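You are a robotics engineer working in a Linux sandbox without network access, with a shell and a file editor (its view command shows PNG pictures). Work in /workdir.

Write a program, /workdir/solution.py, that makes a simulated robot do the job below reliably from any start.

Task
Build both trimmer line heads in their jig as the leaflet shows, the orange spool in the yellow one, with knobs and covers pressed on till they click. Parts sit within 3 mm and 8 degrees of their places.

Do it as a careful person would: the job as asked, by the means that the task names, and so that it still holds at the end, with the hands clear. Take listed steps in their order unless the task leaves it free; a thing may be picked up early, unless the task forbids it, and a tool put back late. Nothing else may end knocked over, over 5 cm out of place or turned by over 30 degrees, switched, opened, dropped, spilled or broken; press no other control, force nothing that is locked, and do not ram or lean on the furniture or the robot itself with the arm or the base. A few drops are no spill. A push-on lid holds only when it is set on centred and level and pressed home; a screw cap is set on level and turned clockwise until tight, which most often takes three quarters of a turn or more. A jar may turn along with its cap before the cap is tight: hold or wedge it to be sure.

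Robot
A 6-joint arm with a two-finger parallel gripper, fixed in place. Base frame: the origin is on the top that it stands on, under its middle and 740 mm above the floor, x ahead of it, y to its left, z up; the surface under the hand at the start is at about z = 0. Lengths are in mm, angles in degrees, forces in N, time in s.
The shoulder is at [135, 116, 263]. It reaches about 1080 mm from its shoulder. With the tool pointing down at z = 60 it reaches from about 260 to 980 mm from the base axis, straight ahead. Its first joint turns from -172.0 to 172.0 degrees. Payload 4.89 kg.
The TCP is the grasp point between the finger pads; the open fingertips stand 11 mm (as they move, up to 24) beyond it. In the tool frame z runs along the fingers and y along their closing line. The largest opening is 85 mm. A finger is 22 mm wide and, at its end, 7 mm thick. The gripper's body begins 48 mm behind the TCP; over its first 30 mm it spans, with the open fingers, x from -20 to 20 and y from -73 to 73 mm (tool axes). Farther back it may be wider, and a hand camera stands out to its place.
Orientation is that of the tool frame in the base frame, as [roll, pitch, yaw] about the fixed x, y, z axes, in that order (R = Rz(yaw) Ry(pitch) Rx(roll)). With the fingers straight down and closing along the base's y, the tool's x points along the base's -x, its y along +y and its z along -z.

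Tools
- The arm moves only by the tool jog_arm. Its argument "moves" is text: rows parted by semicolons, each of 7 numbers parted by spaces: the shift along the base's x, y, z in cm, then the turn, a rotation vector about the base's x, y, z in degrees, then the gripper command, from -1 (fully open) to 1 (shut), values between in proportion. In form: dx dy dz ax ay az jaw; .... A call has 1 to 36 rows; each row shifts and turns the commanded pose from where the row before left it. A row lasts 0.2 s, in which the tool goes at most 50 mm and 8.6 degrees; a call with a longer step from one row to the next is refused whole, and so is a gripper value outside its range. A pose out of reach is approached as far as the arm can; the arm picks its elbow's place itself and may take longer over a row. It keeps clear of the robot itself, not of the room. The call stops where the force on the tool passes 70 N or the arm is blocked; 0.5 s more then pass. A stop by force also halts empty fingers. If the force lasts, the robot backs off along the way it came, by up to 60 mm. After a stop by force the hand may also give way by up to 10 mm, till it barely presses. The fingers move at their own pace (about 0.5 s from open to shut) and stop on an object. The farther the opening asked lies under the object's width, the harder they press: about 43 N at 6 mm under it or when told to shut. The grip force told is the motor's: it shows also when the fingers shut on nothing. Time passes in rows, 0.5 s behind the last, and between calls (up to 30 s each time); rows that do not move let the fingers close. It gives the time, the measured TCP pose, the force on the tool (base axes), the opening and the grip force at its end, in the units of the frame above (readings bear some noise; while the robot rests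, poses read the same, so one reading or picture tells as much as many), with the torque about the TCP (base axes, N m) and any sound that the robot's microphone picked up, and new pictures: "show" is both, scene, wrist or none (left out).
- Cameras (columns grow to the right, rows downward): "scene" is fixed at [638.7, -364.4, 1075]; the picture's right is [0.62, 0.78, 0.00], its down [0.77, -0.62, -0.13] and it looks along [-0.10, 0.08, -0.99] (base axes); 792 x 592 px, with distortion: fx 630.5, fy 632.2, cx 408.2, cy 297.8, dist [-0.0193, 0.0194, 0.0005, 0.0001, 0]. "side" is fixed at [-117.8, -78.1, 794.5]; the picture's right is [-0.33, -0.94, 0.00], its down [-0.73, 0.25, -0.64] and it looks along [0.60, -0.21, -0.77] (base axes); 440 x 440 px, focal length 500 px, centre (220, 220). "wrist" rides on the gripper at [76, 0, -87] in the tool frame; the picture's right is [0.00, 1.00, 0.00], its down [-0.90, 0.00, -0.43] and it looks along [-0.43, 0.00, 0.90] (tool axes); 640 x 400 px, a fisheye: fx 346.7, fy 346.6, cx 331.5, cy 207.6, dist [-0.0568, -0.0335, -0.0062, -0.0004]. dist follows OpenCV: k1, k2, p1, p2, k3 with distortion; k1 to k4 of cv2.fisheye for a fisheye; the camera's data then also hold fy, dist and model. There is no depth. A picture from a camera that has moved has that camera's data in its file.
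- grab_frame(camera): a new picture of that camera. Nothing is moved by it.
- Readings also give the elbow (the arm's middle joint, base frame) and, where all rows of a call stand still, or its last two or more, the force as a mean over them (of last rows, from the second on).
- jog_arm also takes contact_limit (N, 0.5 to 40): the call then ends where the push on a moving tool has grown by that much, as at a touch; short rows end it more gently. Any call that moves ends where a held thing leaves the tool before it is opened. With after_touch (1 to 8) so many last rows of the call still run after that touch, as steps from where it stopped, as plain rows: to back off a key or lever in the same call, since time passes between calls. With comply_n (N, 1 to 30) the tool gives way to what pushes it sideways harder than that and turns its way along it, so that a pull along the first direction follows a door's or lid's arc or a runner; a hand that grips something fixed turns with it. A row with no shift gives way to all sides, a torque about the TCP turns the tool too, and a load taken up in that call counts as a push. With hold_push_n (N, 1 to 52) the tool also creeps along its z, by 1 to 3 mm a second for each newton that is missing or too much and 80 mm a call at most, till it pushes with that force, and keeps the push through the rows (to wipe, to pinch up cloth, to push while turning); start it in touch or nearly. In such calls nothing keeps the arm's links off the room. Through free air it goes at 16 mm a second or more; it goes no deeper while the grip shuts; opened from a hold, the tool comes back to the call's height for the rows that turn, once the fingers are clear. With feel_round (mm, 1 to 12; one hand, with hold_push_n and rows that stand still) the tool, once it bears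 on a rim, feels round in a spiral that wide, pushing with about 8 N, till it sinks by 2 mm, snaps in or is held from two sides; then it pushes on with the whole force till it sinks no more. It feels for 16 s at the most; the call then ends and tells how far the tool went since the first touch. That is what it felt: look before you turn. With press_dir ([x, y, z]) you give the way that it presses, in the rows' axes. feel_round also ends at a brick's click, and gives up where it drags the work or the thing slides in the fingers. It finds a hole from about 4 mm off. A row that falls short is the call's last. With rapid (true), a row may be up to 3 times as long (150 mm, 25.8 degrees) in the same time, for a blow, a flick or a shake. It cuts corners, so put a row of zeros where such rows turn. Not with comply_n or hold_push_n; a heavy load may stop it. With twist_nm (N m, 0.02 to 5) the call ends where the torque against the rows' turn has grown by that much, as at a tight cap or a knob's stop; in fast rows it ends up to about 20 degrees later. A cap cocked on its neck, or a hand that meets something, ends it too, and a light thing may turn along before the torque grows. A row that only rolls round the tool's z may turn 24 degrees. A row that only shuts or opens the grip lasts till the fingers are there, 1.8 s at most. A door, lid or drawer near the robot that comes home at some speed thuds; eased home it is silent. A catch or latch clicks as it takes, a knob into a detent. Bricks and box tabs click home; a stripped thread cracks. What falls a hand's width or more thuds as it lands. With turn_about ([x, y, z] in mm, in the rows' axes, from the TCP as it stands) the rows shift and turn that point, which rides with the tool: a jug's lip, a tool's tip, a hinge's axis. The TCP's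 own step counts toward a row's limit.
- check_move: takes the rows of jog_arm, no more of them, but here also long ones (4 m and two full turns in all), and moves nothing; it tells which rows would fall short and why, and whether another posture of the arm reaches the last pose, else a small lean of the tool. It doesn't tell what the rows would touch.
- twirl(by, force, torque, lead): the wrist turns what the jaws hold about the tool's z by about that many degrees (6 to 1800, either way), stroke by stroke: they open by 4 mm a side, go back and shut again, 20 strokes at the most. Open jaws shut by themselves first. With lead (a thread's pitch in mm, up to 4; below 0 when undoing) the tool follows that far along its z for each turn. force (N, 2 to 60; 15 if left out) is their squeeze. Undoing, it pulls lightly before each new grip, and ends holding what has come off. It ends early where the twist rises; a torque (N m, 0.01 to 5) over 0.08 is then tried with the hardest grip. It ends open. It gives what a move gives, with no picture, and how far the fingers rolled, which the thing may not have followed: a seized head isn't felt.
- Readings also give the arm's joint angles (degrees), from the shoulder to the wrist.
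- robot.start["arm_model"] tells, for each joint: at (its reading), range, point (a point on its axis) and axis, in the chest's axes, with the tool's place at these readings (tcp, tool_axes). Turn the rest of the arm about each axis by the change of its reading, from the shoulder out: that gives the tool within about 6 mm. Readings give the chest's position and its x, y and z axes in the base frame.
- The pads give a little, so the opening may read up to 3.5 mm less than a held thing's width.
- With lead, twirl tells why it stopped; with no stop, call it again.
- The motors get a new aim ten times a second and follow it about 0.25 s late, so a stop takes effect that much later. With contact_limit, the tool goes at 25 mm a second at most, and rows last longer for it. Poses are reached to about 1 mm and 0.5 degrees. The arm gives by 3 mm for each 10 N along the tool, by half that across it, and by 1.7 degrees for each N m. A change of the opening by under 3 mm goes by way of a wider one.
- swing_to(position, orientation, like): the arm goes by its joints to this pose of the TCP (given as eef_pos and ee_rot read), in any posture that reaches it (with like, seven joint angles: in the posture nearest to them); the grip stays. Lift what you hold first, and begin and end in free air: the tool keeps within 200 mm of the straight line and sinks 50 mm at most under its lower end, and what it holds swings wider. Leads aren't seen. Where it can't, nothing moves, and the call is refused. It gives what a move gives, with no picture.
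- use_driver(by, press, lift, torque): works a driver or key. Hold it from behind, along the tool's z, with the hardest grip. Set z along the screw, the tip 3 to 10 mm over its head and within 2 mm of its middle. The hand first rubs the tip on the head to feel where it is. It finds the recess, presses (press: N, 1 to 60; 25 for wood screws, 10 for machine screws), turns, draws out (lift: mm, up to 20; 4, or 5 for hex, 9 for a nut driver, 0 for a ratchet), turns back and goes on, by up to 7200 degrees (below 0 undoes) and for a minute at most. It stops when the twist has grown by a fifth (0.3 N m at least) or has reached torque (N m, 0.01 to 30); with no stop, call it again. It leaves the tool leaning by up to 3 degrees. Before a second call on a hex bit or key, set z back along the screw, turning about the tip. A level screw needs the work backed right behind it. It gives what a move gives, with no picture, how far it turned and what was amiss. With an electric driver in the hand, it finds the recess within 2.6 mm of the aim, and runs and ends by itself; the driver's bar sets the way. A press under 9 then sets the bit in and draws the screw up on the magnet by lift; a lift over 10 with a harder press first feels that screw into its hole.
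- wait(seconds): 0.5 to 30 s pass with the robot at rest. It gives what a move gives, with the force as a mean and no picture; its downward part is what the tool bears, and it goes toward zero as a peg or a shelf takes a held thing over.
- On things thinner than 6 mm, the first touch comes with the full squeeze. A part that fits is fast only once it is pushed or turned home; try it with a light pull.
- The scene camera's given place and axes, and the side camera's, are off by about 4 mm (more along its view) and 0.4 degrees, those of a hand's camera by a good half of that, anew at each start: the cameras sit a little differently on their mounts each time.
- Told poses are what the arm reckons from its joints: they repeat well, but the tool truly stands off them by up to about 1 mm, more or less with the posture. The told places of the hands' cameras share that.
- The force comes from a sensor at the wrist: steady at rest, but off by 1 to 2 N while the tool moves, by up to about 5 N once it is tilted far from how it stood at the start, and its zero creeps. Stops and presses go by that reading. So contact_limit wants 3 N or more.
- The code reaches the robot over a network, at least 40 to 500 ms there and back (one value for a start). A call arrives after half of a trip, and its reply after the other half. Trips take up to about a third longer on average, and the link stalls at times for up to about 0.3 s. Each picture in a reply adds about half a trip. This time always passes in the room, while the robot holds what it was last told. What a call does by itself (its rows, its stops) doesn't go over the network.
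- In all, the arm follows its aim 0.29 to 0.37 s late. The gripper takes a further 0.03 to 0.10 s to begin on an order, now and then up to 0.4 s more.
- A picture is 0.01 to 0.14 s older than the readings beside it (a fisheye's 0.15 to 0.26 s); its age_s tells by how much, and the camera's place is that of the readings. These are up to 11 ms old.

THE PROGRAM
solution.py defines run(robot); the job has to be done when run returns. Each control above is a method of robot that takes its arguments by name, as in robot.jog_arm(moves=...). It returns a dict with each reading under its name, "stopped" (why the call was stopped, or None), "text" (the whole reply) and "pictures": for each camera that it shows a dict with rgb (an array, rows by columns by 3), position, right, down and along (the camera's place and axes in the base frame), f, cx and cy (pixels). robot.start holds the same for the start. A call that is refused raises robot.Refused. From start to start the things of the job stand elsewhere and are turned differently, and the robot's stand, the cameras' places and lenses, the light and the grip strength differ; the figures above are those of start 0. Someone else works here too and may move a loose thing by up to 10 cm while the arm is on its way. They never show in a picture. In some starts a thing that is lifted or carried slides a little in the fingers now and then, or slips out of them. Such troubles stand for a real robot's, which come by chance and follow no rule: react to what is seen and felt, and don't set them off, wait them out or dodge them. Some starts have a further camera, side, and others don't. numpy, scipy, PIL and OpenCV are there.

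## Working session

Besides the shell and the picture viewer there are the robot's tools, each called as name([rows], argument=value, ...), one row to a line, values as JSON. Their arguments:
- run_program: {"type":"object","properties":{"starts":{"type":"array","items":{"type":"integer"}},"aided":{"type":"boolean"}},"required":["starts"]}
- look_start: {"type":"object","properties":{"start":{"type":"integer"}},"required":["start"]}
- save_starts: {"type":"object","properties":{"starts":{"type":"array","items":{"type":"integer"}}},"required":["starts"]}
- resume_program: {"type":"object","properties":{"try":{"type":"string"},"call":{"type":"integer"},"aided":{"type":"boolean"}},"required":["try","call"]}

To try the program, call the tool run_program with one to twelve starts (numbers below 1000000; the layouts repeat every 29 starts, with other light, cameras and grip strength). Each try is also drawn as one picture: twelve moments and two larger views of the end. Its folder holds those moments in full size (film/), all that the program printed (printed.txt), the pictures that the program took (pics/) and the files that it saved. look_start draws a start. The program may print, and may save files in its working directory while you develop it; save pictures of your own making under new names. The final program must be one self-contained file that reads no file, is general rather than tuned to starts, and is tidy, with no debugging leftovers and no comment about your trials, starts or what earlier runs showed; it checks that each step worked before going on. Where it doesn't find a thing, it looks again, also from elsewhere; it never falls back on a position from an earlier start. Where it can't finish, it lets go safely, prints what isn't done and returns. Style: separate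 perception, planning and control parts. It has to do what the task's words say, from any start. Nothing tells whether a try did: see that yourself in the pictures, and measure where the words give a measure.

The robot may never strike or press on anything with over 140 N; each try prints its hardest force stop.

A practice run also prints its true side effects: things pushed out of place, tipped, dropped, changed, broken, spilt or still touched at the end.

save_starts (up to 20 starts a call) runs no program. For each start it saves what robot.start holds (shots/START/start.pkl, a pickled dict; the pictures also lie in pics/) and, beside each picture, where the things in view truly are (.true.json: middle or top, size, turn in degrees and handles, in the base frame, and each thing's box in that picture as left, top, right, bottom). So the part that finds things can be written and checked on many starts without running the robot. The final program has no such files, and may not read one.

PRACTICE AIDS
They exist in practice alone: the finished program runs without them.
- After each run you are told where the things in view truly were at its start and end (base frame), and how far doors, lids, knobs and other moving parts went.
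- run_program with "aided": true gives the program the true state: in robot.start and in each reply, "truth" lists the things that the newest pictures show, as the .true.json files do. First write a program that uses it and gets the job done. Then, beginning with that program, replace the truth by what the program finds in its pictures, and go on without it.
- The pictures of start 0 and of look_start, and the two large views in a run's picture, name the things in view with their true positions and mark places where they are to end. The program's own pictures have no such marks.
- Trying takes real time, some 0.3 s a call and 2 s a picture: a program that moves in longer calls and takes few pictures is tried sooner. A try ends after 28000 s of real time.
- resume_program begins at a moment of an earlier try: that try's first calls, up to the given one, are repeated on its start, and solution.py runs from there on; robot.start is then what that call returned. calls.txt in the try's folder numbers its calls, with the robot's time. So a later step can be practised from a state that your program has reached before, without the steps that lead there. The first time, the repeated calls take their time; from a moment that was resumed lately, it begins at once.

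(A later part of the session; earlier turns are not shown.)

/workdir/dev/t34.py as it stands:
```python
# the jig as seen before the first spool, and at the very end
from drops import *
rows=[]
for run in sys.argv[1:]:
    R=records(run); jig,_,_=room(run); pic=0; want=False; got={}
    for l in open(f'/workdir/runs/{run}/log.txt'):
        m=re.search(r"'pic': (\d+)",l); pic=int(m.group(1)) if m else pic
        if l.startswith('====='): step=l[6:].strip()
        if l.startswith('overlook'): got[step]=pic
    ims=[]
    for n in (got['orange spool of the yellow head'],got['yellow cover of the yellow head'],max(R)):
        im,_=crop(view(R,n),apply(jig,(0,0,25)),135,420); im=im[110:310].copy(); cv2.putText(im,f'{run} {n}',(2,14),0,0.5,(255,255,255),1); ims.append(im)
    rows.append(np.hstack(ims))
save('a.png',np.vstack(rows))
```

run_program(starts=[152,153,154,155,156,157,158,159,160,161,162,163])

```text
start 152: the program ran to its end; ended at 738 s after 421 calls; force stops 0; side effects: none; picture: runs/033_start152/film.png
truly, at the start (base frame, mm): line eyelet middle [346.0, -288.0, 8.0], turned 80.0 degrees; line eyelet middle [260.0, -331.0, 8.0], turned 121.0 degrees; yellow housing middle [56.0, -470.0, 17.0], turned 63.0 degrees; coil spring middle [316.0, -347.0, 8.0], turned -1.0 degrees; orange line spool middle [23.0, -327.0, 20.0], turned 37.0 degrees; line eyelet middle [55.0, -595.0, 8.0], turned 76.0 degrees; line eyelet middle [285.0, -809.0, 8.0], turned 178.0 degrees; red housing middle [165.0, -914.0, 17.0], turned -103.0 degrees; coil spring middle [414.0, -741.0, 8.0], turned -125.0 degrees; green line spool middle [287.0, -748.0, 20.0], turned 180.0 degrees; bump knob middle [194.0, -299.0, 12.0], turned 111.0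 degrees; yellow cover middle [368.0, -435.0, 10.0], turned -10.0 degrees; bump knob middle [179.0, -764.0, 12.0], turned -62.0 degrees; red cover middle [377.0, -631.0, 10.0], turned 70.0 degrees; line head leaflet middle [568.0, -496.0, 133.0], turned -92.0 degrees
truly, at the end (base frame, mm): line eyelet middle [251.0, -608.0, 31.0], turned 90.0 degrees; line eyelet middle [250.0, -394.0, 31.0], turned 90.0 degrees; yellow housing middle [250.0, -433.0, 27.0], turned 90.0 degrees; coil spring middle [250.0, -432.0, 22.0], turned 15.0 degrees; orange line spool middle [250.0, -433.0, 38.0], turned 78.0 degrees; line eyelet middle [250.0, -472.0, 31.0], turned 90.0 degrees; line eyelet middle [250.0, -529.0, 31.0], turned 90.0 degrees; red housing middle [250.0, -568.0, 27.0], turned -90.0 degrees; coil spring middle [250.0, -568.0, 22.0], turned 164.0 degrees; green line spool middle [250.0, -569.0, 38.0], turned 94.0 degrees; bump knob middle [250.0, -433.0, 56.0], turned 21.0 degrees; yellow cover middle [250.0, -433.0, 49.0], turned -101.0 degrees; bump knob middle [250.0, -569.0, 56.0], turned 167.0 degrees; red cover middle [250.0, -568.0, 49.0], turned 160.0 degrees; line head leaflet middle [568.0, -496.0, 133.0], turned -92.0 degrees
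Trying again with the red housing of the red head: the red housing does not sit in the fingers as it did.
Trying again with the knob of the red head: the knob does not sit in the fingers as it did.
Both heads are built.

start 153: the program ran to its end; ended at 689 s after 387 calls; force stops 0; side effects: none; picture: runs/033_start153/film.png
truly, at the start (base frame, mm): line eyelet middle [623.0, 22.0, 8.0], turned -106.0 degrees; line eyelet middle [682.0, -379.0, 8.0], turned 102.0 degrees; yellow housing middle [751.0, -219.0, 17.0], turned -88.0 degrees; coil spring middle [804.0, -326.0, 8.0], turned -53.0 degrees; orange line spool middle [886.0, -178.0, 20.0], turned -177.0 degrees; line eyelet middle [178.0, -269.0, 8.0], turned 100.0 degrees; line eyelet middle [194.0, -421.0, 8.0], turned -17.0 degrees; red housing middle [299.0, -119.0, 17.0], turned 8.0 degrees; coil spring middle [177.0, -333.0, 8.0], turned 140.0 degrees; green line spool middle [324.0, -389.0, 20.0], turned 60.0 degrees; bump knob middle [681.0, -303.0, 12.0], turned -43.0 degrees; yellow cover middle [584.0, -97.0, 10.0], turned -166.0 degrees; bump knob middle [313.0, -294.0, 12.0], turned 79.0 degrees; red cover middle [487.0, -383.0, 10.0], turned 150.0 degrees; line head leaflet middle [543.0, -561.0, 133.0], turned -179.0 degrees
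truly, at the end (base frame, mm): line eyelet middle [393.0, -250.0, 31.0], turned -180.0 degrees; line eyelet middle [608.0, -250.0, 31.0], turned -180.0 degrees; yellow housing middle [569.0, -250.0, 27.0], turned 0.0 degrees; coil spring middle [569.0, -250.0, 22.0], turned -98.0 degrees; orange line spool middle [569.0, -250.0, 38.0], turned 179.0 degrees; line eyelet middle [529.0, -250.0, 31.0], turned -180.0 degrees; line eyelet middle [472.0, -251.0, 31.0], turned 0.0 degrees; red housing middle [432.0, -250.0, 27.0], turned 0.0 degrees; coil spring middle [432.0, -250.0, 22.0], turned 95.0 degrees; green line spool middle [432.0, -250.0, 38.0], turned 8.0 degrees; bump knob middle [569.0, -250.0, 56.0], turned -28.0 degrees; yellow cover middle [569.0, -250.0, 49.0], turned 145.0 degrees; bump knob middle [432.0, -250.0, 56.0], turned 63.0 degrees; red cover middle [432.0, -250.0, 49.0], turned -123.0 degrees; line head leaflet middle [543.0, -561.0, 133.0], turned -179.0 degrees
Both heads are built.

start 154: the program ran to its end; ended at 635 s after 435 calls; force stops 0; side effects: none; picture: runs/033_start154/film.png
truly, at the start (base frame, mm): line eyelet middle [160.0, -352.0, 8.0], turned -37.0 degrees; line eyelet middle [202.0, -377.0, 8.0], turned -172.0 degrees; yellow housing middle [351.0, -48.0, 17.0], turned 66.0 degrees; coil spring middle [461.0, -127.0, 8.0], turned 132.0 degrees; orange line spool middle [445.0, -479.0, 20.0], turned 98.0 degrees; line eyelet middle [369.0, -643.0, 8.0], turned -127.0 degrees; line eyelet middle [428.0, -567.0, 8.0], turned -125.0 degrees; red housing middle [272.0, -683.0, 17.0], turned -67.0 degrees; coil spring middle [181.0, -594.0, 8.0], turned -10.0 degrees; green line spool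 middle [82.0, -691.0, 20.0], turned -29.0 degrees; bump knob middle [210.0, -178.0, 12.0], turned 145.0 degrees; yellow cover middle [455.0, -339.0, 10.0], turned -82.0 degrees; bump knob middle [482.0, -616.0, 12.0], turned 15.0 degrees; red cover middle [529.0, -771.0, 10.0], turned 138.0 degrees; line head leaflet middle [624.0, -400.0, 133.0], turned -92.0 degrees
truly, at the end (base frame, mm): line eyelet middle [299.0, -422.0, 31.0], turned -90.0 degrees; line eyelet middle [300.0, -343.0, 31.0], turned -90.0 degrees; yellow housing middle [300.0, -382.0, 27.0], turned 90.0 degrees; coil spring middle [300.0, -383.0, 22.0], turned 131.0 degrees; orange line spool middle [300.0, -383.0, 38.0], turned -167.0 degrees; line eyelet middle [300.0, -558.0, 31.0], turned -90.0 degrees; line eyelet middle [300.0, -480.0, 31.0], turned -90.0 degrees; red housing middle [300.0, -519.0, 27.0], turned -90.0 degrees; coil spring middle [300.0, -519.0, 22.0], turned 80.0 degrees; green line spool middle [300.0, -519.0, 38.0], turned 66.0 degrees; bump knob middle [300.0, -383.0, 56.0], turned 132.0 degrees; yellow cover middle [300.0, -382.0, 49.0], turned -8.0 degrees; bump knob middle [300.0, -519.0, 56.0], turned -75.0 degrees; red cover middle [300.0, -519.0, 49.0], turned -134.0 degrees; line head leaflet middle [624.0, -400.0, 133.0], turned -92.0 degrees
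Trying again with the yellow housing of the yellow head: the yellow housing is not where it was seen.
Trying again with the eyelet of the yellow head: the eyelet does not sit in the fingers as it did.
Both heads are built.

start 155: the program ran to its end; ended at 888 s after 446 calls; force stops 0; side effects: none; picture: runs/033_start155/film.png
truly, at the start (base frame, mm): line eyelet middle [420.0, 103.0, 8.0], turned -7.0 degrees; line eyelet middle [604.0, 135.0, 8.0], turned 149.0 degrees; yellow housing middle [457.0, -366.0, 17.0], turned -140.0 degrees; coil spring middle [472.0, 84.0, 8.0], turned 168.0 degrees; orange line spool middle [378.0, 50.0, 20.0], turned -28.0 degrees; line eyelet middle [360.0, -244.0, 8.0], turned 90.0 degrees; line eyelet middle [697.0, -256.0, 8.0], turned -111.0 degrees; red housing middle [660.0, -346.0, 17.0], turned -44.0 degrees; coil spring middle [791.0, -297.0, 8.0], turned 0.0 degrees; green line spool middle [524.0, -524.0, 20.0], turned -165.0 degrees; bump knob middle [282.0, -112.0, 12.0], turned -79.0 degrees; yellow cover middle [587.0, -14.0, 10.0], turned -45.0 degrees; bump knob middle [818.0, -338.0, 12.0], turned 129.0 degrees; red cover middle [663.0, -132.0, 10.0], turned 101.0 degrees
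truly, at the end (base frame, mm): line eyelet middle [551.0, -197.0, 31.0], turned -45.0 degrees; line eyelet middle [607.0, -253.0, 31.0], turned 135.0 degrees; yellow housing middle [482.0, -129.0, 27.0], turned 136.0 degrees; coil spring middle [482.0, -129.0, 22.0], turned 64.0 degrees; orange line spool middle [482.0, -129.0, 38.0], turned -123.0 degrees; line eyelet middle [510.0, -157.0, 31.0], turned 136.0 degrees; line eyelet middle [454.0, -101.0, 31.0], turned -45.0 degrees; red housing middle [579.0, -225.0, 27.0], turned -45.0 degrees; coil spring middle [579.0, -225.0, 22.0], turned 16.0 degrees; green line spool middle [579.0, -225.0, 38.0], turned 150.0 degrees; bump knob middle [482.0, -129.0, 56.0], turned -122.0 degrees; yellow cover middle [482.0, -129.0, 49.0], turned -94.0 degrees; bump knob middle [579.0, -225.0, 56.0], turned 39.0 degrees; red cover middle [579.0, -225.0, 49.0], turned 13.0 degrees; line head leaflet middle [821.0, -14.0, 133.0], turned -47.0 degrees
Trying again with the red housing of the red head: the red housing has slipped out.
Trying again with the eyelet of the yellow head: the eyelet is not where it was seen.
Trying again with the spring of the yellow head: the spring does not sit in the fingers as it did.
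Both heads are built.

start 156: the program ran to its end; ended at 660 s after 383 calls; force stops 0; side effects: none; picture: runs/033_start156/film.png
truly, at the start (base frame, mm): line eyelet middle [320.0, -143.0, 8.0], turned 33.0 degrees; line eyelet middle [170.0, -384.0, 8.0], turned -157.0 degrees; yellow housing middle [253.0, -248.0, 17.0], turned -85.0 degrees; coil spring middle [339.0, -234.0, 8.0], turned 14.0 degrees; orange line spool middle [241.0, -108.0, 20.0], turned -114.0 degrees; line eyelet middle [275.0, -794.0, 8.0], turned 29.0 degrees; line eyelet middle [264.0, -629.0, 8.0], turned -22.0 degrees; red housing middle [133.0, -557.0, 17.0], turned 87.0 degrees; coil spring middle [312.0, -703.0, 8.0], turned 113.0 degrees; green line spool middle [403.0, -861.0, 20.0], turned -30.0 degrees; bump knob middle [435.0, -273.0, 12.0], turned -75.0 degrees; yellow cover middle [440.0, -150.0, 10.0], turned 83.0 degrees; bump knob middle [169.0, -718.0, 12.0], turned 8.0 degrees; red cover middle [451.0, -545.0, 10.0], turned -90.0 degrees
truly, at the end (base frame, mm): line eyelet middle [300.0, -479.0, 31.0], turned 90.0 degrees; line eyelet middle [300.0, -343.0, 31.0], turned -90.0 degrees; yellow housing middle [300.0, -382.0, 27.0], turned -90.0 degrees; coil spring middle [300.0, -382.0, 22.0], turned 104.0 degrees; orange line spool middle [301.0, -382.0, 38.0], turned -85.0 degrees; line eyelet middle [299.0, -558.0, 31.0], turned 90.0 degrees; line eyelet middle [300.0, -421.0, 31.0], turned -90.0 degrees; red housing middle [300.0, -518.0, 27.0], turned 90.0 degrees; coil spring middle [300.0, -519.0, 22.0], turned -21.0 degrees; green line spool middle [300.0, -519.0, 38.0], turned -14.0 degrees; bump knob middle [301.0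, -382.0, 56.0], turned 15.0 degrees; yellow cover middle [300.0, -382.0, 49.0], turned 80.0 degrees; bump knob middle [300.0, -519.0, 56.0], turned -127.0 degrees; red cover middle [300.0, -518.0, 49.0], turned 178.0 degrees; line head leaflet middle [607.0, -490.0, 133.0], turned -89.0 degrees
Both heads are built.

start 157: the program ran to its end; ended at 622 s after 418 calls; force stops 0; side effects: none; picture: runs/033_start157/film.png
truly, at the start (base frame, mm): line eyelet middle [329.0, -247.0, 8.0], turned 100.0 degrees; line eyelet middle [399.0, -124.0, 8.0], turned 17.0 degrees; yellow housing middle [98.0, -464.0, 17.0], turned -59.0 degrees; coil spring middle [473.0, -176.0, 8.0], turned 57.0 degrees; orange line spool middle [225.0, -47.0, 20.0], turned 159.0 degrees; line eyelet middle [315.0, -802.0, 8.0], turned 51.0 degrees; line eyelet middle [447.0, -669.0, 8.0], turned 36.0 degrees; red housing middle [153.0, -651.0, 17.0], turned 2.0 degrees; coil spring middle [456.0, -732.0, 8.0], turned -68.0 degrees; green line spool middle [369.0, -687.0, 20.0], turned 57.0 degrees; bump knob middle [240.0, -176.0, 12.0], turned -122.0 degrees; yellow cover middle [447.0, -288.0, 10.0], turned -82.0 degrees; bump knob middle [255.0, -850.0, 12.0], turned -154.0 degrees; red cover middle [537.0, -788.0, 10.0], turned -10.0 degrees; line head leaflet middle [632.0, -424.0, 133.0], turned -90.0 degrees
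truly, at the end (base frame, mm): line eyelet middle [300.0, -343.0, 31.0], turned 90.0 degrees; line eyelet middle [300.0, -557.0, 31.0], turned 90.0 degrees; yellow housing middle [300.0, -383.0, 27.0], turned -90.0 degrees; coil spring middle [300.0, -517.0, 22.0], turned 57.0 degrees; orange line spool middle [300.0, -383.0, 38.0], turned 101.0 degrees; line eyelet middle [299.0, -478.0, 31.0], turned 91.0 degrees; line eyelet middle [300.0, -422.0, 31.0], turned 91.0 degrees; red housing middle [300.0, -518.0, 27.0], turned 90.0 degrees; coil spring middle [301.0, -383.0, 22.0], turned -84.0 degrees; green line spool middle [300.0, -518.0, 38.0], turned -22.0 degrees; bump knob middle [300.0, -383.0, 56.0], turned -132.0 degrees; yellow cover middle [300.0, -383.0, 49.0], turned 2.0 degrees; bump knob middle [300.0, -518.0, 56.0], turned -64.0 degrees; red cover middle [300.0, -518.0, 49.0], turned 65.0 degrees; line head leaflet middle [632.0, -424.0, 133.0], turned -90.0 degrees
Trying again with the eyelet of the yellow head: the eyelet does not sit in the fingers as it did.
Trying again with the green spool of the red head: the green spool is not where it was seen.
Both heads are built.

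start 158: the program ran to its end; ended at 545 s after 350 calls; force stops 0; side effects: none; picture: runs/033_start158/film.png
truly, at the start (base frame, mm): line eyelet middle [757.0, -231.0, 8.0], turned 15.0 degrees; line eyelet middle [538.0, -134.0, 8.0], turned -7.0 degrees; yellow housing middle [726.0, -134.0, 17.0], turned -154.0 degrees; coil spring middle [762.0, -325.0, 8.0], turned -33.0 degrees; orange line spool middle [888.0, -391.0, 20.0], turned 159.0 degrees; line eyelet middle [309.0, -282.0, 8.0], turned 113.0 degrees; line eyelet middle [228.0, -254.0, 8.0], turned -29.0 degrees; red housing middle [432.0, -90.0, 17.0], turned 149.0 degrees; coil spring middle [320.0, -131.0, 8.0], turned -165.0 degrees; green line spool middle [297.0, -376.0, 20.0], turned -158.0 degrees; bump knob middle [849.0, -170.0, 12.0], turned 162.0 degrees; yellow cover middle [693.0, -430.0, 10.0], turned -83.0 degrees; bump knob middle [284.0, -556.0, 12.0], turned 32.0 degrees; red cover middle [441.0, -418.0, 10.0], turned 135.0 degrees
truly, at the end (base frame, mm): line eyelet middle [579.0, -300.0, 31.0], turned 0.0 degrees; line eyelet middle [658.0, -300.0, 31.0], turned 0.0 degrees; yellow housing middle [618.0, -300.0, 27.0], turned -180.0 degrees; coil spring middle [619.0, -300.0, 22.0], turned -81.0 degrees; orange line spool middle [618.0, -300.0, 38.0], turned 144.0 degrees; line eyelet middle [521.0, -301.0, 31.0], turned 179.0 degrees; line eyelet middle [442.0, -300.0, 31.0], turned 0.0 degrees; red housing middle [482.0, -300.0, 27.0], turned 180.0 degrees; coil spring middle [481.0, -300.0, 22.0], turned 144.0 degrees; green line spool middle [482.0, -300.0, 38.0], turned 164.0 degrees; bump knob middle [618.0, -300.0, 56.0],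 turned 152.0 degrees; yellow cover middle [618.0, -300.0, 49.0], turned 2.0 degrees; bump knob middle [482.0, -300.0, 56.0], turned -13.0 degrees; red cover middle [482.0, -300.0, 49.0], turned -137.0 degrees; line head leaflet middle [592.0, -618.0, 133.0], turned 177.0 degrees
Both heads are built.

start 159: the program ran to its end; ended at 590 s after 371 calls; force stops 0; side effects: none; picture: runs/033_start159/film.png
truly, at the start (base frame, mm): line eyelet middle [550.0, -140.0, 8.0], turned -105.0 degrees; line eyelet middle [657.0, -203.0, 8.0], turned -6.0 degrees; yellow housing middle [774.0, -120.0, 17.0], turned -43.0 degrees; coil spring middle [724.0, -329.0, 8.0], turned -159.0 degrees; orange line spool middle [751.0, -256.0, 20.0], turned 28.0 degrees; line eyelet middle [345.0, -288.0, 8.0], turned -136.0 degrees; line eyelet middle [385.0, -331.0, 8.0], turned 70.0 degrees; red housing middle [383.0, -85.0, 17.0], turned 8.0 degrees; coil spring middle [240.0, -227.0, 8.0], turned 15.0 degrees; green line spool middle [187.0, -466.0, 20.0], turned -162.0 degrees; bump knob middle [833.0, -301.0, 12.0], turned -97.0 degrees; yellow cover middle [584.0, -418.0, 10.0], turned -86.0 degrees; bump knob middle [324.0, -546.0, 12.0], turned 10.0 degrees; red cover middle [435.0, -447.0, 10.0], turned 176.0 degrees
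truly, at the end (base frame, mm): line eyelet middle [579.0, -300.0, 31.0], turned -180.0 degrees; line eyelet middle [657.0, -300.0, 31.0], turned 1.0 degrees; yellow housing middle [618.0, -300.0, 27.0], turned 1.0 degrees; coil spring middle [618.0, -300.0, 22.0], turned 173.0 degrees; orange line spool middle [618.0, -300.0, 38.0], turned -13.0 degrees; line eyelet middle [444.0, -300.0, 31.0], turned 180.0 degrees; line eyelet middle [522.0, -299.0, 31.0], turned 1.0 degrees; red housing middle [483.0, -300.0, 27.0], turned 0.0 degrees; coil spring middle [482.0, -300.0, 22.0], turned 75.0 degrees; green line spool middle [483.0, -300.0, 38.0], turned 147.0 degrees; bump knob middle [618.0, -300.0, 56.0], turned -140.0 degrees; yellow cover middle [618.0, -300.0, 49.0], turned -176.0 degrees; bump knob middle [483.0, -300.0, 56.0], turned -5.0 degrees; red cover middle [483.0, -300.0, 49.0], turned 131.0 degrees; line head leaflet middle [603.0, -619.0, 133.0], turned 178.0 degrees
Trying again with the eyelet of the red head: the eyelet does not sit in the fingers as it did.
Both heads are built.

start 160: the program ran to its end; ended at 668 s after 356 calls; force stops 0; side effects: none; picture: runs/033_start160/film.png
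truly, at the start (base frame, mm): line eyelet middle [503.0, -106.0, 8.0], turned -163.0 degrees; line eyelet middle [848.0, -232.0, 8.0], turned 5.0 degrees; yellow housing middle [738.0, -203.0, 17.0], turned -117.0 degrees; coil spring middle [544.0, -374.0, 8.0], turned -72.0 degrees; orange line spool middle [709.0, -356.0, 20.0], turned 45.0 degrees; line eyelet middle [251.0, -313.0, 8.0], turned -134.0 degrees; line eyelet middle [299.0, -412.0, 8.0], turned -176.0 degrees; red housing middle [354.0, -112.0, 17.0], turned 119.0 degrees; coil spring middle [448.0, -110.0, 8.0], turned -78.0 degrees; green line spool middle [239.0, -486.0, 20.0], turned 150.0 degrees; bump knob middle [874.0, -279.0, 12.0], turned -176.0 degrees; yellow cover middle [596.0, -99.0, 10.0], turned 103.0 degrees; bump knob middle [211.0, -368.0, 12.0], turned -60.0 degrees; red cover middle [402.0, -391.0, 10.0], turned -96.0 degrees; line head leaflet middle [530.0, -559.0, 133.0], turned 179.0 degrees
truly, at the end (base frame, mm): line eyelet middle [608.0, -251.0, 31.0], turned 179.0 degrees; line eyelet middle [393.0, -250.0, 31.0], turned -1.0 degrees; yellow housing middle [568.0, -250.0, 27.0], turned 180.0 degrees; coil spring middle [432.0, -250.0, 22.0], turned 17.0 degrees; orange line spool middle [568.0, -250.0, 38.0], turned 6.0 degrees; line eyelet middle [529.0, -249.0, 31.0], turned 179.0 degrees; line eyelet middle [471.0, -250.0, 31.0], turned 180.0 degrees; red housing middle [432.0, -250.0, 27.0], turned 180.0 degrees; coil spring middle [569.0, -250.0, 22.0], turned -124.0 degrees; green line spool middle [432.0, -250.0, 38.0], turned 141.0 degrees; bump knob middle [568.0, -250.0, 56.0], turned -177.0 degrees; yellow cover middle [568.0, -250.0, 49.0],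 turned 53.0 degrees; bump knob middle [432.0, -250.0, 56.0], turned -113.0 degrees; red cover middle [432.0, -250.0, 49.0], turned -141.0 degrees; line head leaflet middle [530.0, -559.0, 133.0], turned 179.0 degrees
Trying again with the knob of the red head: the knob has moved.
Both heads are built.

start 161: the program ran to its end; ended at 760 s after 453 calls; force stops 0; side effects: none; picture: runs/033_start161/film.png
truly, at the start (base frame, mm): line eyelet middle [855.0, -221.0, 8.0], turned -153.0 degrees; line eyelet middle [725.0, -324.0, 8.0], turned -48.0 degrees; yellow housing middle [766.0, -152.0, 17.0], turned -92.0 degrees; coil spring middle [781.0, -233.0, 8.0], turned -52.0 degrees; orange line spool middle [792.0, -305.0, 20.0], turned 116.0 degrees; line eyelet middle [247.0, -405.0, 8.0], turned 107.0 degrees; line eyelet middle [245.0, -486.0, 8.0], turned -3.0 degrees; red housing middle [362.0, -177.0, 17.0], turned -153.0 degrees; coil spring middle [348.0, -380.0, 8.0], turned -11.0 degrees; green line spool middle [589.0, -155.0, 20.0], turned 17.0 degrees; bump knob middle [752.0, -490.0, 12.0], turned 83.0 degrees; yellow cover middle [610.0, -446.0, 10.0], turned -124.0 degrees; bump knob middle [198.0, -361.0, 12.0], turned -15.0 degrees; red cover middle [426.0, -441.0, 10.0], turned 2.0 degrees; line head leaflet middle [518.0, -627.0, 133.0], turned -179.0 degrees
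truly, at the end (base frame, mm): line eyelet middle [522.0, -300.0, 31.0], turned 180.0 degrees; line eyelet middle [657.0, -299.0, 31.0], turned 0.0 degrees; yellow housing middle [618.0, -300.0, 27.0], turned -180.0 degrees; coil spring middle [618.0, -300.0, 22.0], turned 37.0 degrees; orange line spool middle [619.0, -300.0, 38.0], turned 71.0 degrees; line eyelet middle [579.0, -300.0, 31.0], turned -180.0 degrees; line eyelet middle [444.0, -300.0, 31.0], turned 0.0 degrees; red housing middle [482.0, -300.0, 27.0], turned 180.0 degrees; coil spring middle [483.0, -300.0, 22.0], turned 65.0 degrees; green line spool middle [482.0, -300.0, 38.0], turned 94.0 degrees; bump knob middle [619.0, -300.0, 56.0], turned 23.0 degrees; yellow cover middle [618.0, -300.0, 49.0], turned -174.0 degrees; bump knob middle [482.0, -300.0, 56.0], turned -17.0 degrees; red cover middle [482.0, -300.0, 49.0], turned -43.0 degrees; line head leaflet middle [518.0, -627.0, 133.0], turned -179.0 degrees
Trying again with the red housing of the red head: the red housing is not where it was seen.
Trying again with the eyelet of the yellow head: the eyelet has slipped out.
Trying again with the eyelet of the yellow head: the fingers did not get hold of the eyelet.
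Trying again with the eyelet of the yellow head: the eyelet has slipped out.
Both heads are built.

start 162: the program ran to its end; ended at 688 s after 432 calls; force stops 0; side effects: none; picture: runs/033_start162/film.png
truly, at the start (base frame, mm): line eyelet middle [830.0, -446.0, 8.0], turned 131.0 degrees; line eyelet middle [782.0, -86.0, 8.0], turned -52.0 degrees; yellow housing middle [699.0, -169.0, 17.0], turned 172.0 degrees; coil spring middle [836.0, -70.0, 8.0], turned -143.0 degrees; orange line spool middle [812.0, -280.0, 20.0], turned -35.0 degrees; line eyelet middle [290.0, -291.0, 8.0], turned -29.0 degrees; line eyelet middle [272.0, -546.0, 8.0], turned 11.0 degrees; red housing middle [370.0, -162.0, 17.0], turned -106.0 degrees; coil spring middle [314.0, -387.0, 8.0], turned 59.0 degrees; green line spool middle [206.0, -450.0, 20.0], turned -175.0 degrees; bump knob middle [926.0, -393.0, 12.0], turned 58.0 degrees; yellow cover middle [628.0, -438.0, 10.0], turned 50.0 degrees; bump knob middle [415.0, -421.0, 12.0], turned 156.0 degrees; red cover middle [583.0, -142.0, 10.0], turned 1.0 degrees; line head leaflet middle [535.0, -628.0, 133.0], turned -179.0 degrees
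truly, at the end (base frame, mm): line eyelet middle [522.0, -300.0, 31.0], turned -180.0 degrees; line eyelet middle [657.0, -300.0, 31.0], turned 0.0 degrees; yellow housing middle [618.0, -300.0, 27.0], turned 180.0 degrees; coil spring middle [618.0, -300.0, 22.0], turned -143.0 degrees; orange line spool middle [619.0, -300.0, 38.0], turned -78.0 degrees; line eyelet middle [579.0, -300.0, 31.0], turned 0.0 degrees; line eyelet middle [443.0, -300.0, 31.0], turned 0.0 degrees; red housing middle [482.0, -300.0, 27.0], turned -180.0 degrees; coil spring middle [482.0, -300.0, 22.0], turned 59.0 degrees; green line spool middle [483.0, -300.0, 38.0], turned 138.0 degrees; bump knob middle [483.0, -300.0, 56.0], turned -35.0 degrees; yellow cover middle [618.0, -300.0, 49.0], turned 135.0 degrees; bump knob middle [619.0, -300.0, 56.0], turned 106.0 degrees; red cover middle [482.0, -300.0, 49.0], turned -46.0 degrees; line head leaflet middle [535.0, -628.0, 133.0], turned -179.0 degrees
Trying again with the yellow housing of the yellow head: the yellow housing does not sit in the fingers as it did.
Trying again with the yellow housing of the yellow head: the yellow housing does not sit in the fingers as it did.
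Trying again with the eyelet of the yellow head: the eyelet does not sit in the fingers as it did.
Trying again with the spring of the red head: the spring is not where it was seen.
Both heads are built.

start 163: the program ran to its end; ended at 1032 s after 539 calls; force stops 0; side effects: none; picture: runs/033_start163/film.png
truly, at the start (base frame, mm): line eyelet middle [252.0, -876.0, 8.0], turned -157.0 degrees; line eyelet middle [393.0, -688.0, 8.0], turned -153.0 degrees; yellow housing middle [521.0, -557.0, 17.0], turned 102.0 degrees; coil spring middle [280.0, -786.0, 8.0], turned 80.0 degrees; orange line spool middle [333.0, -744.0, 20.0], turned 23.0 degrees; line eyelet middle [-123.0, -360.0, 8.0], turned -27.0 degrees; line eyelet middle [123.0, -401.0, 8.0], turned -82.0 degrees; red housing middle [302.0, -403.0, 17.0], turned -38.0 degrees; coil spring middle [-143.0, -300.0, 8.0], turned 118.0 degrees; green line spool middle [147.0, -287.0, 20.0], turned 34.0 degrees; bump knob middle [369.0, -927.0, 12.0], turned -152.0 degrees; yellow cover middle [133.0, -656.0, 10.0], turned 90.0 degrees; bump knob middle [66.0, -441.0, 12.0], turned -45.0 degrees; red cover middle [17.0, -539.0, 10.0], turned 165.0 degrees
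truly, at the end (base frame, mm): line eyelet middle [192.0, -546.0, 31.0], turned 135.0 degrees; line eyelet middle [289.0, -642.0, 31.0], turned 135.0 degrees; yellow housing middle [261.0, -614.0, 27.0], turned 135.0 degrees; coil spring middle [261.0, -615.0, 22.0], turned -10.0 degrees; orange line spool middle [260.0, -614.0, 38.0], turned -23.0 degrees; line eyelet middle [137.0, -490.0, 31.0], turned -45.0 degrees; red housing middle [164.0, -518.0, 27.0], turned -45.0 degrees; green line spool middle [164.0, -519.0, 38.0], turned 14.0 degrees; bump knob middle [164.0, -519.0, 56.0], turned 70.0 degrees; yellow cover middle [261.0, -614.0, 49.0], turned 1.0 degrees; bump knob middle [261.0, -614.0, 56.0], turned 14.0 degrees; red cover middle [164.0, -518.0, 49.0], turned 163.0 degrees; line head leaflet middle [-52.0, -745.0, 133.0], turned 138.0 degrees
Trying again with the yellow housing of the yellow head: the yellow housing does not sit in the fingers as it did.
Trying again with the eyelet of the yellow head: the eyelet does not sit in the fingers as it did.
Trying again with the eyelet of the yellow head: the eyelet has slipped out.
Both heads are built.
```

```bash
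cd /workdir; ls; cat dev/build.sh; python3 dev/summ.py 033 | head -150
```

```text
dev
pics
runs
shots
solution.py
src
src_011
src_014
src_019
src_024
src_027
start0
v
#!/bin/bash
# usage: build.sh dev [extra.py] | final
cd /workdir
if [ "$1" = final ]; then cat src/*.py | grep -v '#dev$' > solution.py
else cat src/*.py dev/hooks.py ${2:+"$2"} > solution.py; fi
python3 -m py_compile solution.py && wc -l solution.py; rm -rf __pycache__
033_start152 placed 14 t 737.40
  98.10 p16 yellow housing yellow: 2 checks, off [-0.51 -0.03] score 0.59 []
  159.40 p24 red housing red: TROUBLE the red housing does not sit in the fingers as it did
  207.80 p31 red housing red: 2 checks, off [-0.3   0.17] score 0.57 []
  607.60 p92 knob red: TROUBLE the knob does not sit in the fingers as it did
  653.20 p97 knob red: 2 checks, off [-0.34 -0.13] score 0.6 []
033_start153 placed 14 t 688.40
  115.00 p19 yellow housing yellow: 2 checks, off [ 0.42 -0.15] score 0.61 []
033_start154 placed 14 t 635.00
  59.70 p12 yellow housing yellow: TROUBLE the yellow housing is not where it was seen
  132.40 p27 red housing red: 2 checks, off [-0.73 -0.33] score 0.57 []
  210.50 p40 eyelet yellow: TROUBLE the eyelet does not sit in the fingers as it did
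  282.40 p52 eyelet red: 2 checks, off [-0.47 -0.37] score 0.65 []
  528.10 p96 knob red: 2 checks, off [-0.04 -0.11] score 0.59 []
033_start155 placed 14 t 887.90
  126.80 p19 red housing red: TROUBLE the red housing has slipped out
  150.30 p24 red housing red: FOUND red housing (False, array([ 657.4, -342.7,   17. ]), 0) []
  212.40 p33 red housing red: 4 checks, off [-0.47 -0.27] score 0.59 []
  225.90 p36 eyelet yellow: TROUBLE the eyelet is not where it was seen
  288.20 p46 eyelet yellow: FOUND eyelet (False, array([ 360.3, -243.7,    8.3]), 0) []
  484.20 p71 spring yellow: TROUBLE the spring does not sit in the fingers as it did
  637.20 p94 green spool red: FOUND None None []
033_start156 placed 14 t 659.90
  538.30 p83 knob yellow: 2 checks, off [-0.75 -0.28] score 0.68 []
  579.40 p89 knob red: 2 checks, off [-0.25  0.02] score 0.59 []
033_start157 placed 14 t 621.70
  165.70 p34 eyelet yellow: TROUBLE the eyelet does not sit in the fingers as it did
  400.70 p76 green spool red: TROUBLE the green spool is not where it was seen
  478.50 p89 knob yellow: 2 checks, off [-0.01  0.12] score 0.63 []
  512.00 p95 knob red: 2 checks, off [ 0.04 -0.06] score 0.59 []
033_start158 placed 14 t 544.40
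033_start159 placed 14 t 589.40
  258.00 p48 eyelet red: TROUBLE the eyelet does not sit in the fingers as it did
033_start160 placed 14 t 667.70
  155.70 p26 red housing red: 2 checks, off [ 0.57 -0.06] score 0.68 []
  536.20 p83 knob red: TROUBLE the knob has moved
033_start161 placed 14 t 760.00
  98.80 p20 red housing red: TROUBLE the red housing is not where it was seen
  143.60 p30 eyelet yellow: TROUBLE the eyelet has slipped out
  158.30 p34 eyelet yellow: FOUND eyelet (False, array([ 704.9, -317. ,    8.3]), 0) []
  182.80 p36 eyelet yellow: TROUBLE the fingers did not get hold of the eyelet
  196.20 p40 eyelet yellow: FOUND eyelet (False, array([ 705.1, -316.6,    8.2]), 0) []
  246.10 p45 eyelet yellow: TROUBLE the eyelet has slipped out
  262.90 p49 eyelet yellow: FOUND eyelet (False, array([ 718.7, -204.7,    8.3]), 0) []
  350.70 p65 eyelet red: FOUND eyelet (False, array([ 854.7, -221.1,    8.3]), 0) []
  451.90 p83 eyelet red: FOUND eyelet (False, array([ 244.9, -486.3,    8.3]), 0) []
033_start162 placed 14 t 688.20
  71.00 p14 yellow housing yellow: TROUBLE the yellow housing does not sit in the fingers as it did
  95.00 p18 yellow housing yellow: TROUBLE the yellow housing does not sit in the fingers as it did
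  223.40 p42 eyelet yellow: TROUBLE the eyelet does not sit in the fingers as it did
  313.50 p59 eyelet red: FOUND eyelet (False, array([ 270.4, -545.4,    8.3]), 0) []
  419.50 p75 spring red: TROUBLE the spring is not where it was seen
033_start163 placed 14 t 1031.80
  119.70 p20 yellow housing yellow: TROUBLE the yellow housing does not sit in the fingers as it did
  231.20 p38 eyelet yellow: TROUBLE the eyelet does not sit in the fingers as it did
  235.20 p38 eyelet yellow: TROUBLE the eyelet has slipped out
  256.30 p42 eyelet yellow: FOUND eyelet (False, array([ 334.3, -556.5,    8.2]), 0) []
  336.90 p54 eyelet yellow: 2 checks, off [ 0.24 -0.25] score 0.81 []
  424.70 p69 eyelet red: FOUND eyelet (False, array([-123.4, -359.8,    8.2]), 0) []
  616.80 p96 spring red: FOUND spring (False, array([-143.5, -300.2,    8. ]), 0) []
```

```bash
cd /workdir/dev; python3 t34.py 033_start163; ls ../runs | tail -20; wc -l ../src/*
```

```text
028_start148
028_start149
028_start150
028_start151
030_start141
030_start145
030_start146
031_start141
033_start152
033_start153
033_start154
033_start155
033_start156
033_start157
033_start158
033_start159
033_start160
033_start161
033_start162
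033_start163
  107 ../src/00_head.py
  212 ../src/05_parts.py
  542 ../src/10_perception.py
  400 ../src/20_planning.py
  135 ../src/30_control.py
  186 ../src/35_scout.py
  313 ../src/40_job.py
 1895 total
```

View /workdir/v/a.png

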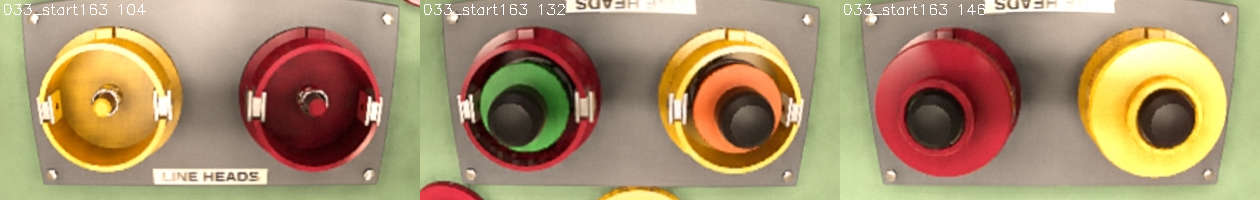

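```bash
cd /workdir; cp -r src src_033; dev/build.sh final; python3 dev/lint.py; grep -nE '#dev|truth|_pickle|trace\(|open\(|imwrite|imread|start[0-9]|TODO|debug' solution.py; wc -c solution.py; grep -n 'print(' solution.py; grep -nE '^(import|from) ' solution.py
```

```text
1860 solution.py
unused def run
95904 solution.py
1825:                print(f"Trying again with the {step}: {trouble}.")
1857:        print(f"Stopped: {trouble}.")
1860:    print(f"Not done: {'; '.join(map(str, steps))}." if steps else "Both heads are built.")
7:import contextlib
8:import copy
9:import functools
10:import heapq
11:import itertools
12:import re
13:from dataclasses import dataclass, field
15:import cv2
16:import numpy as np
17:from scipy.spatial.transform import Rotation
```

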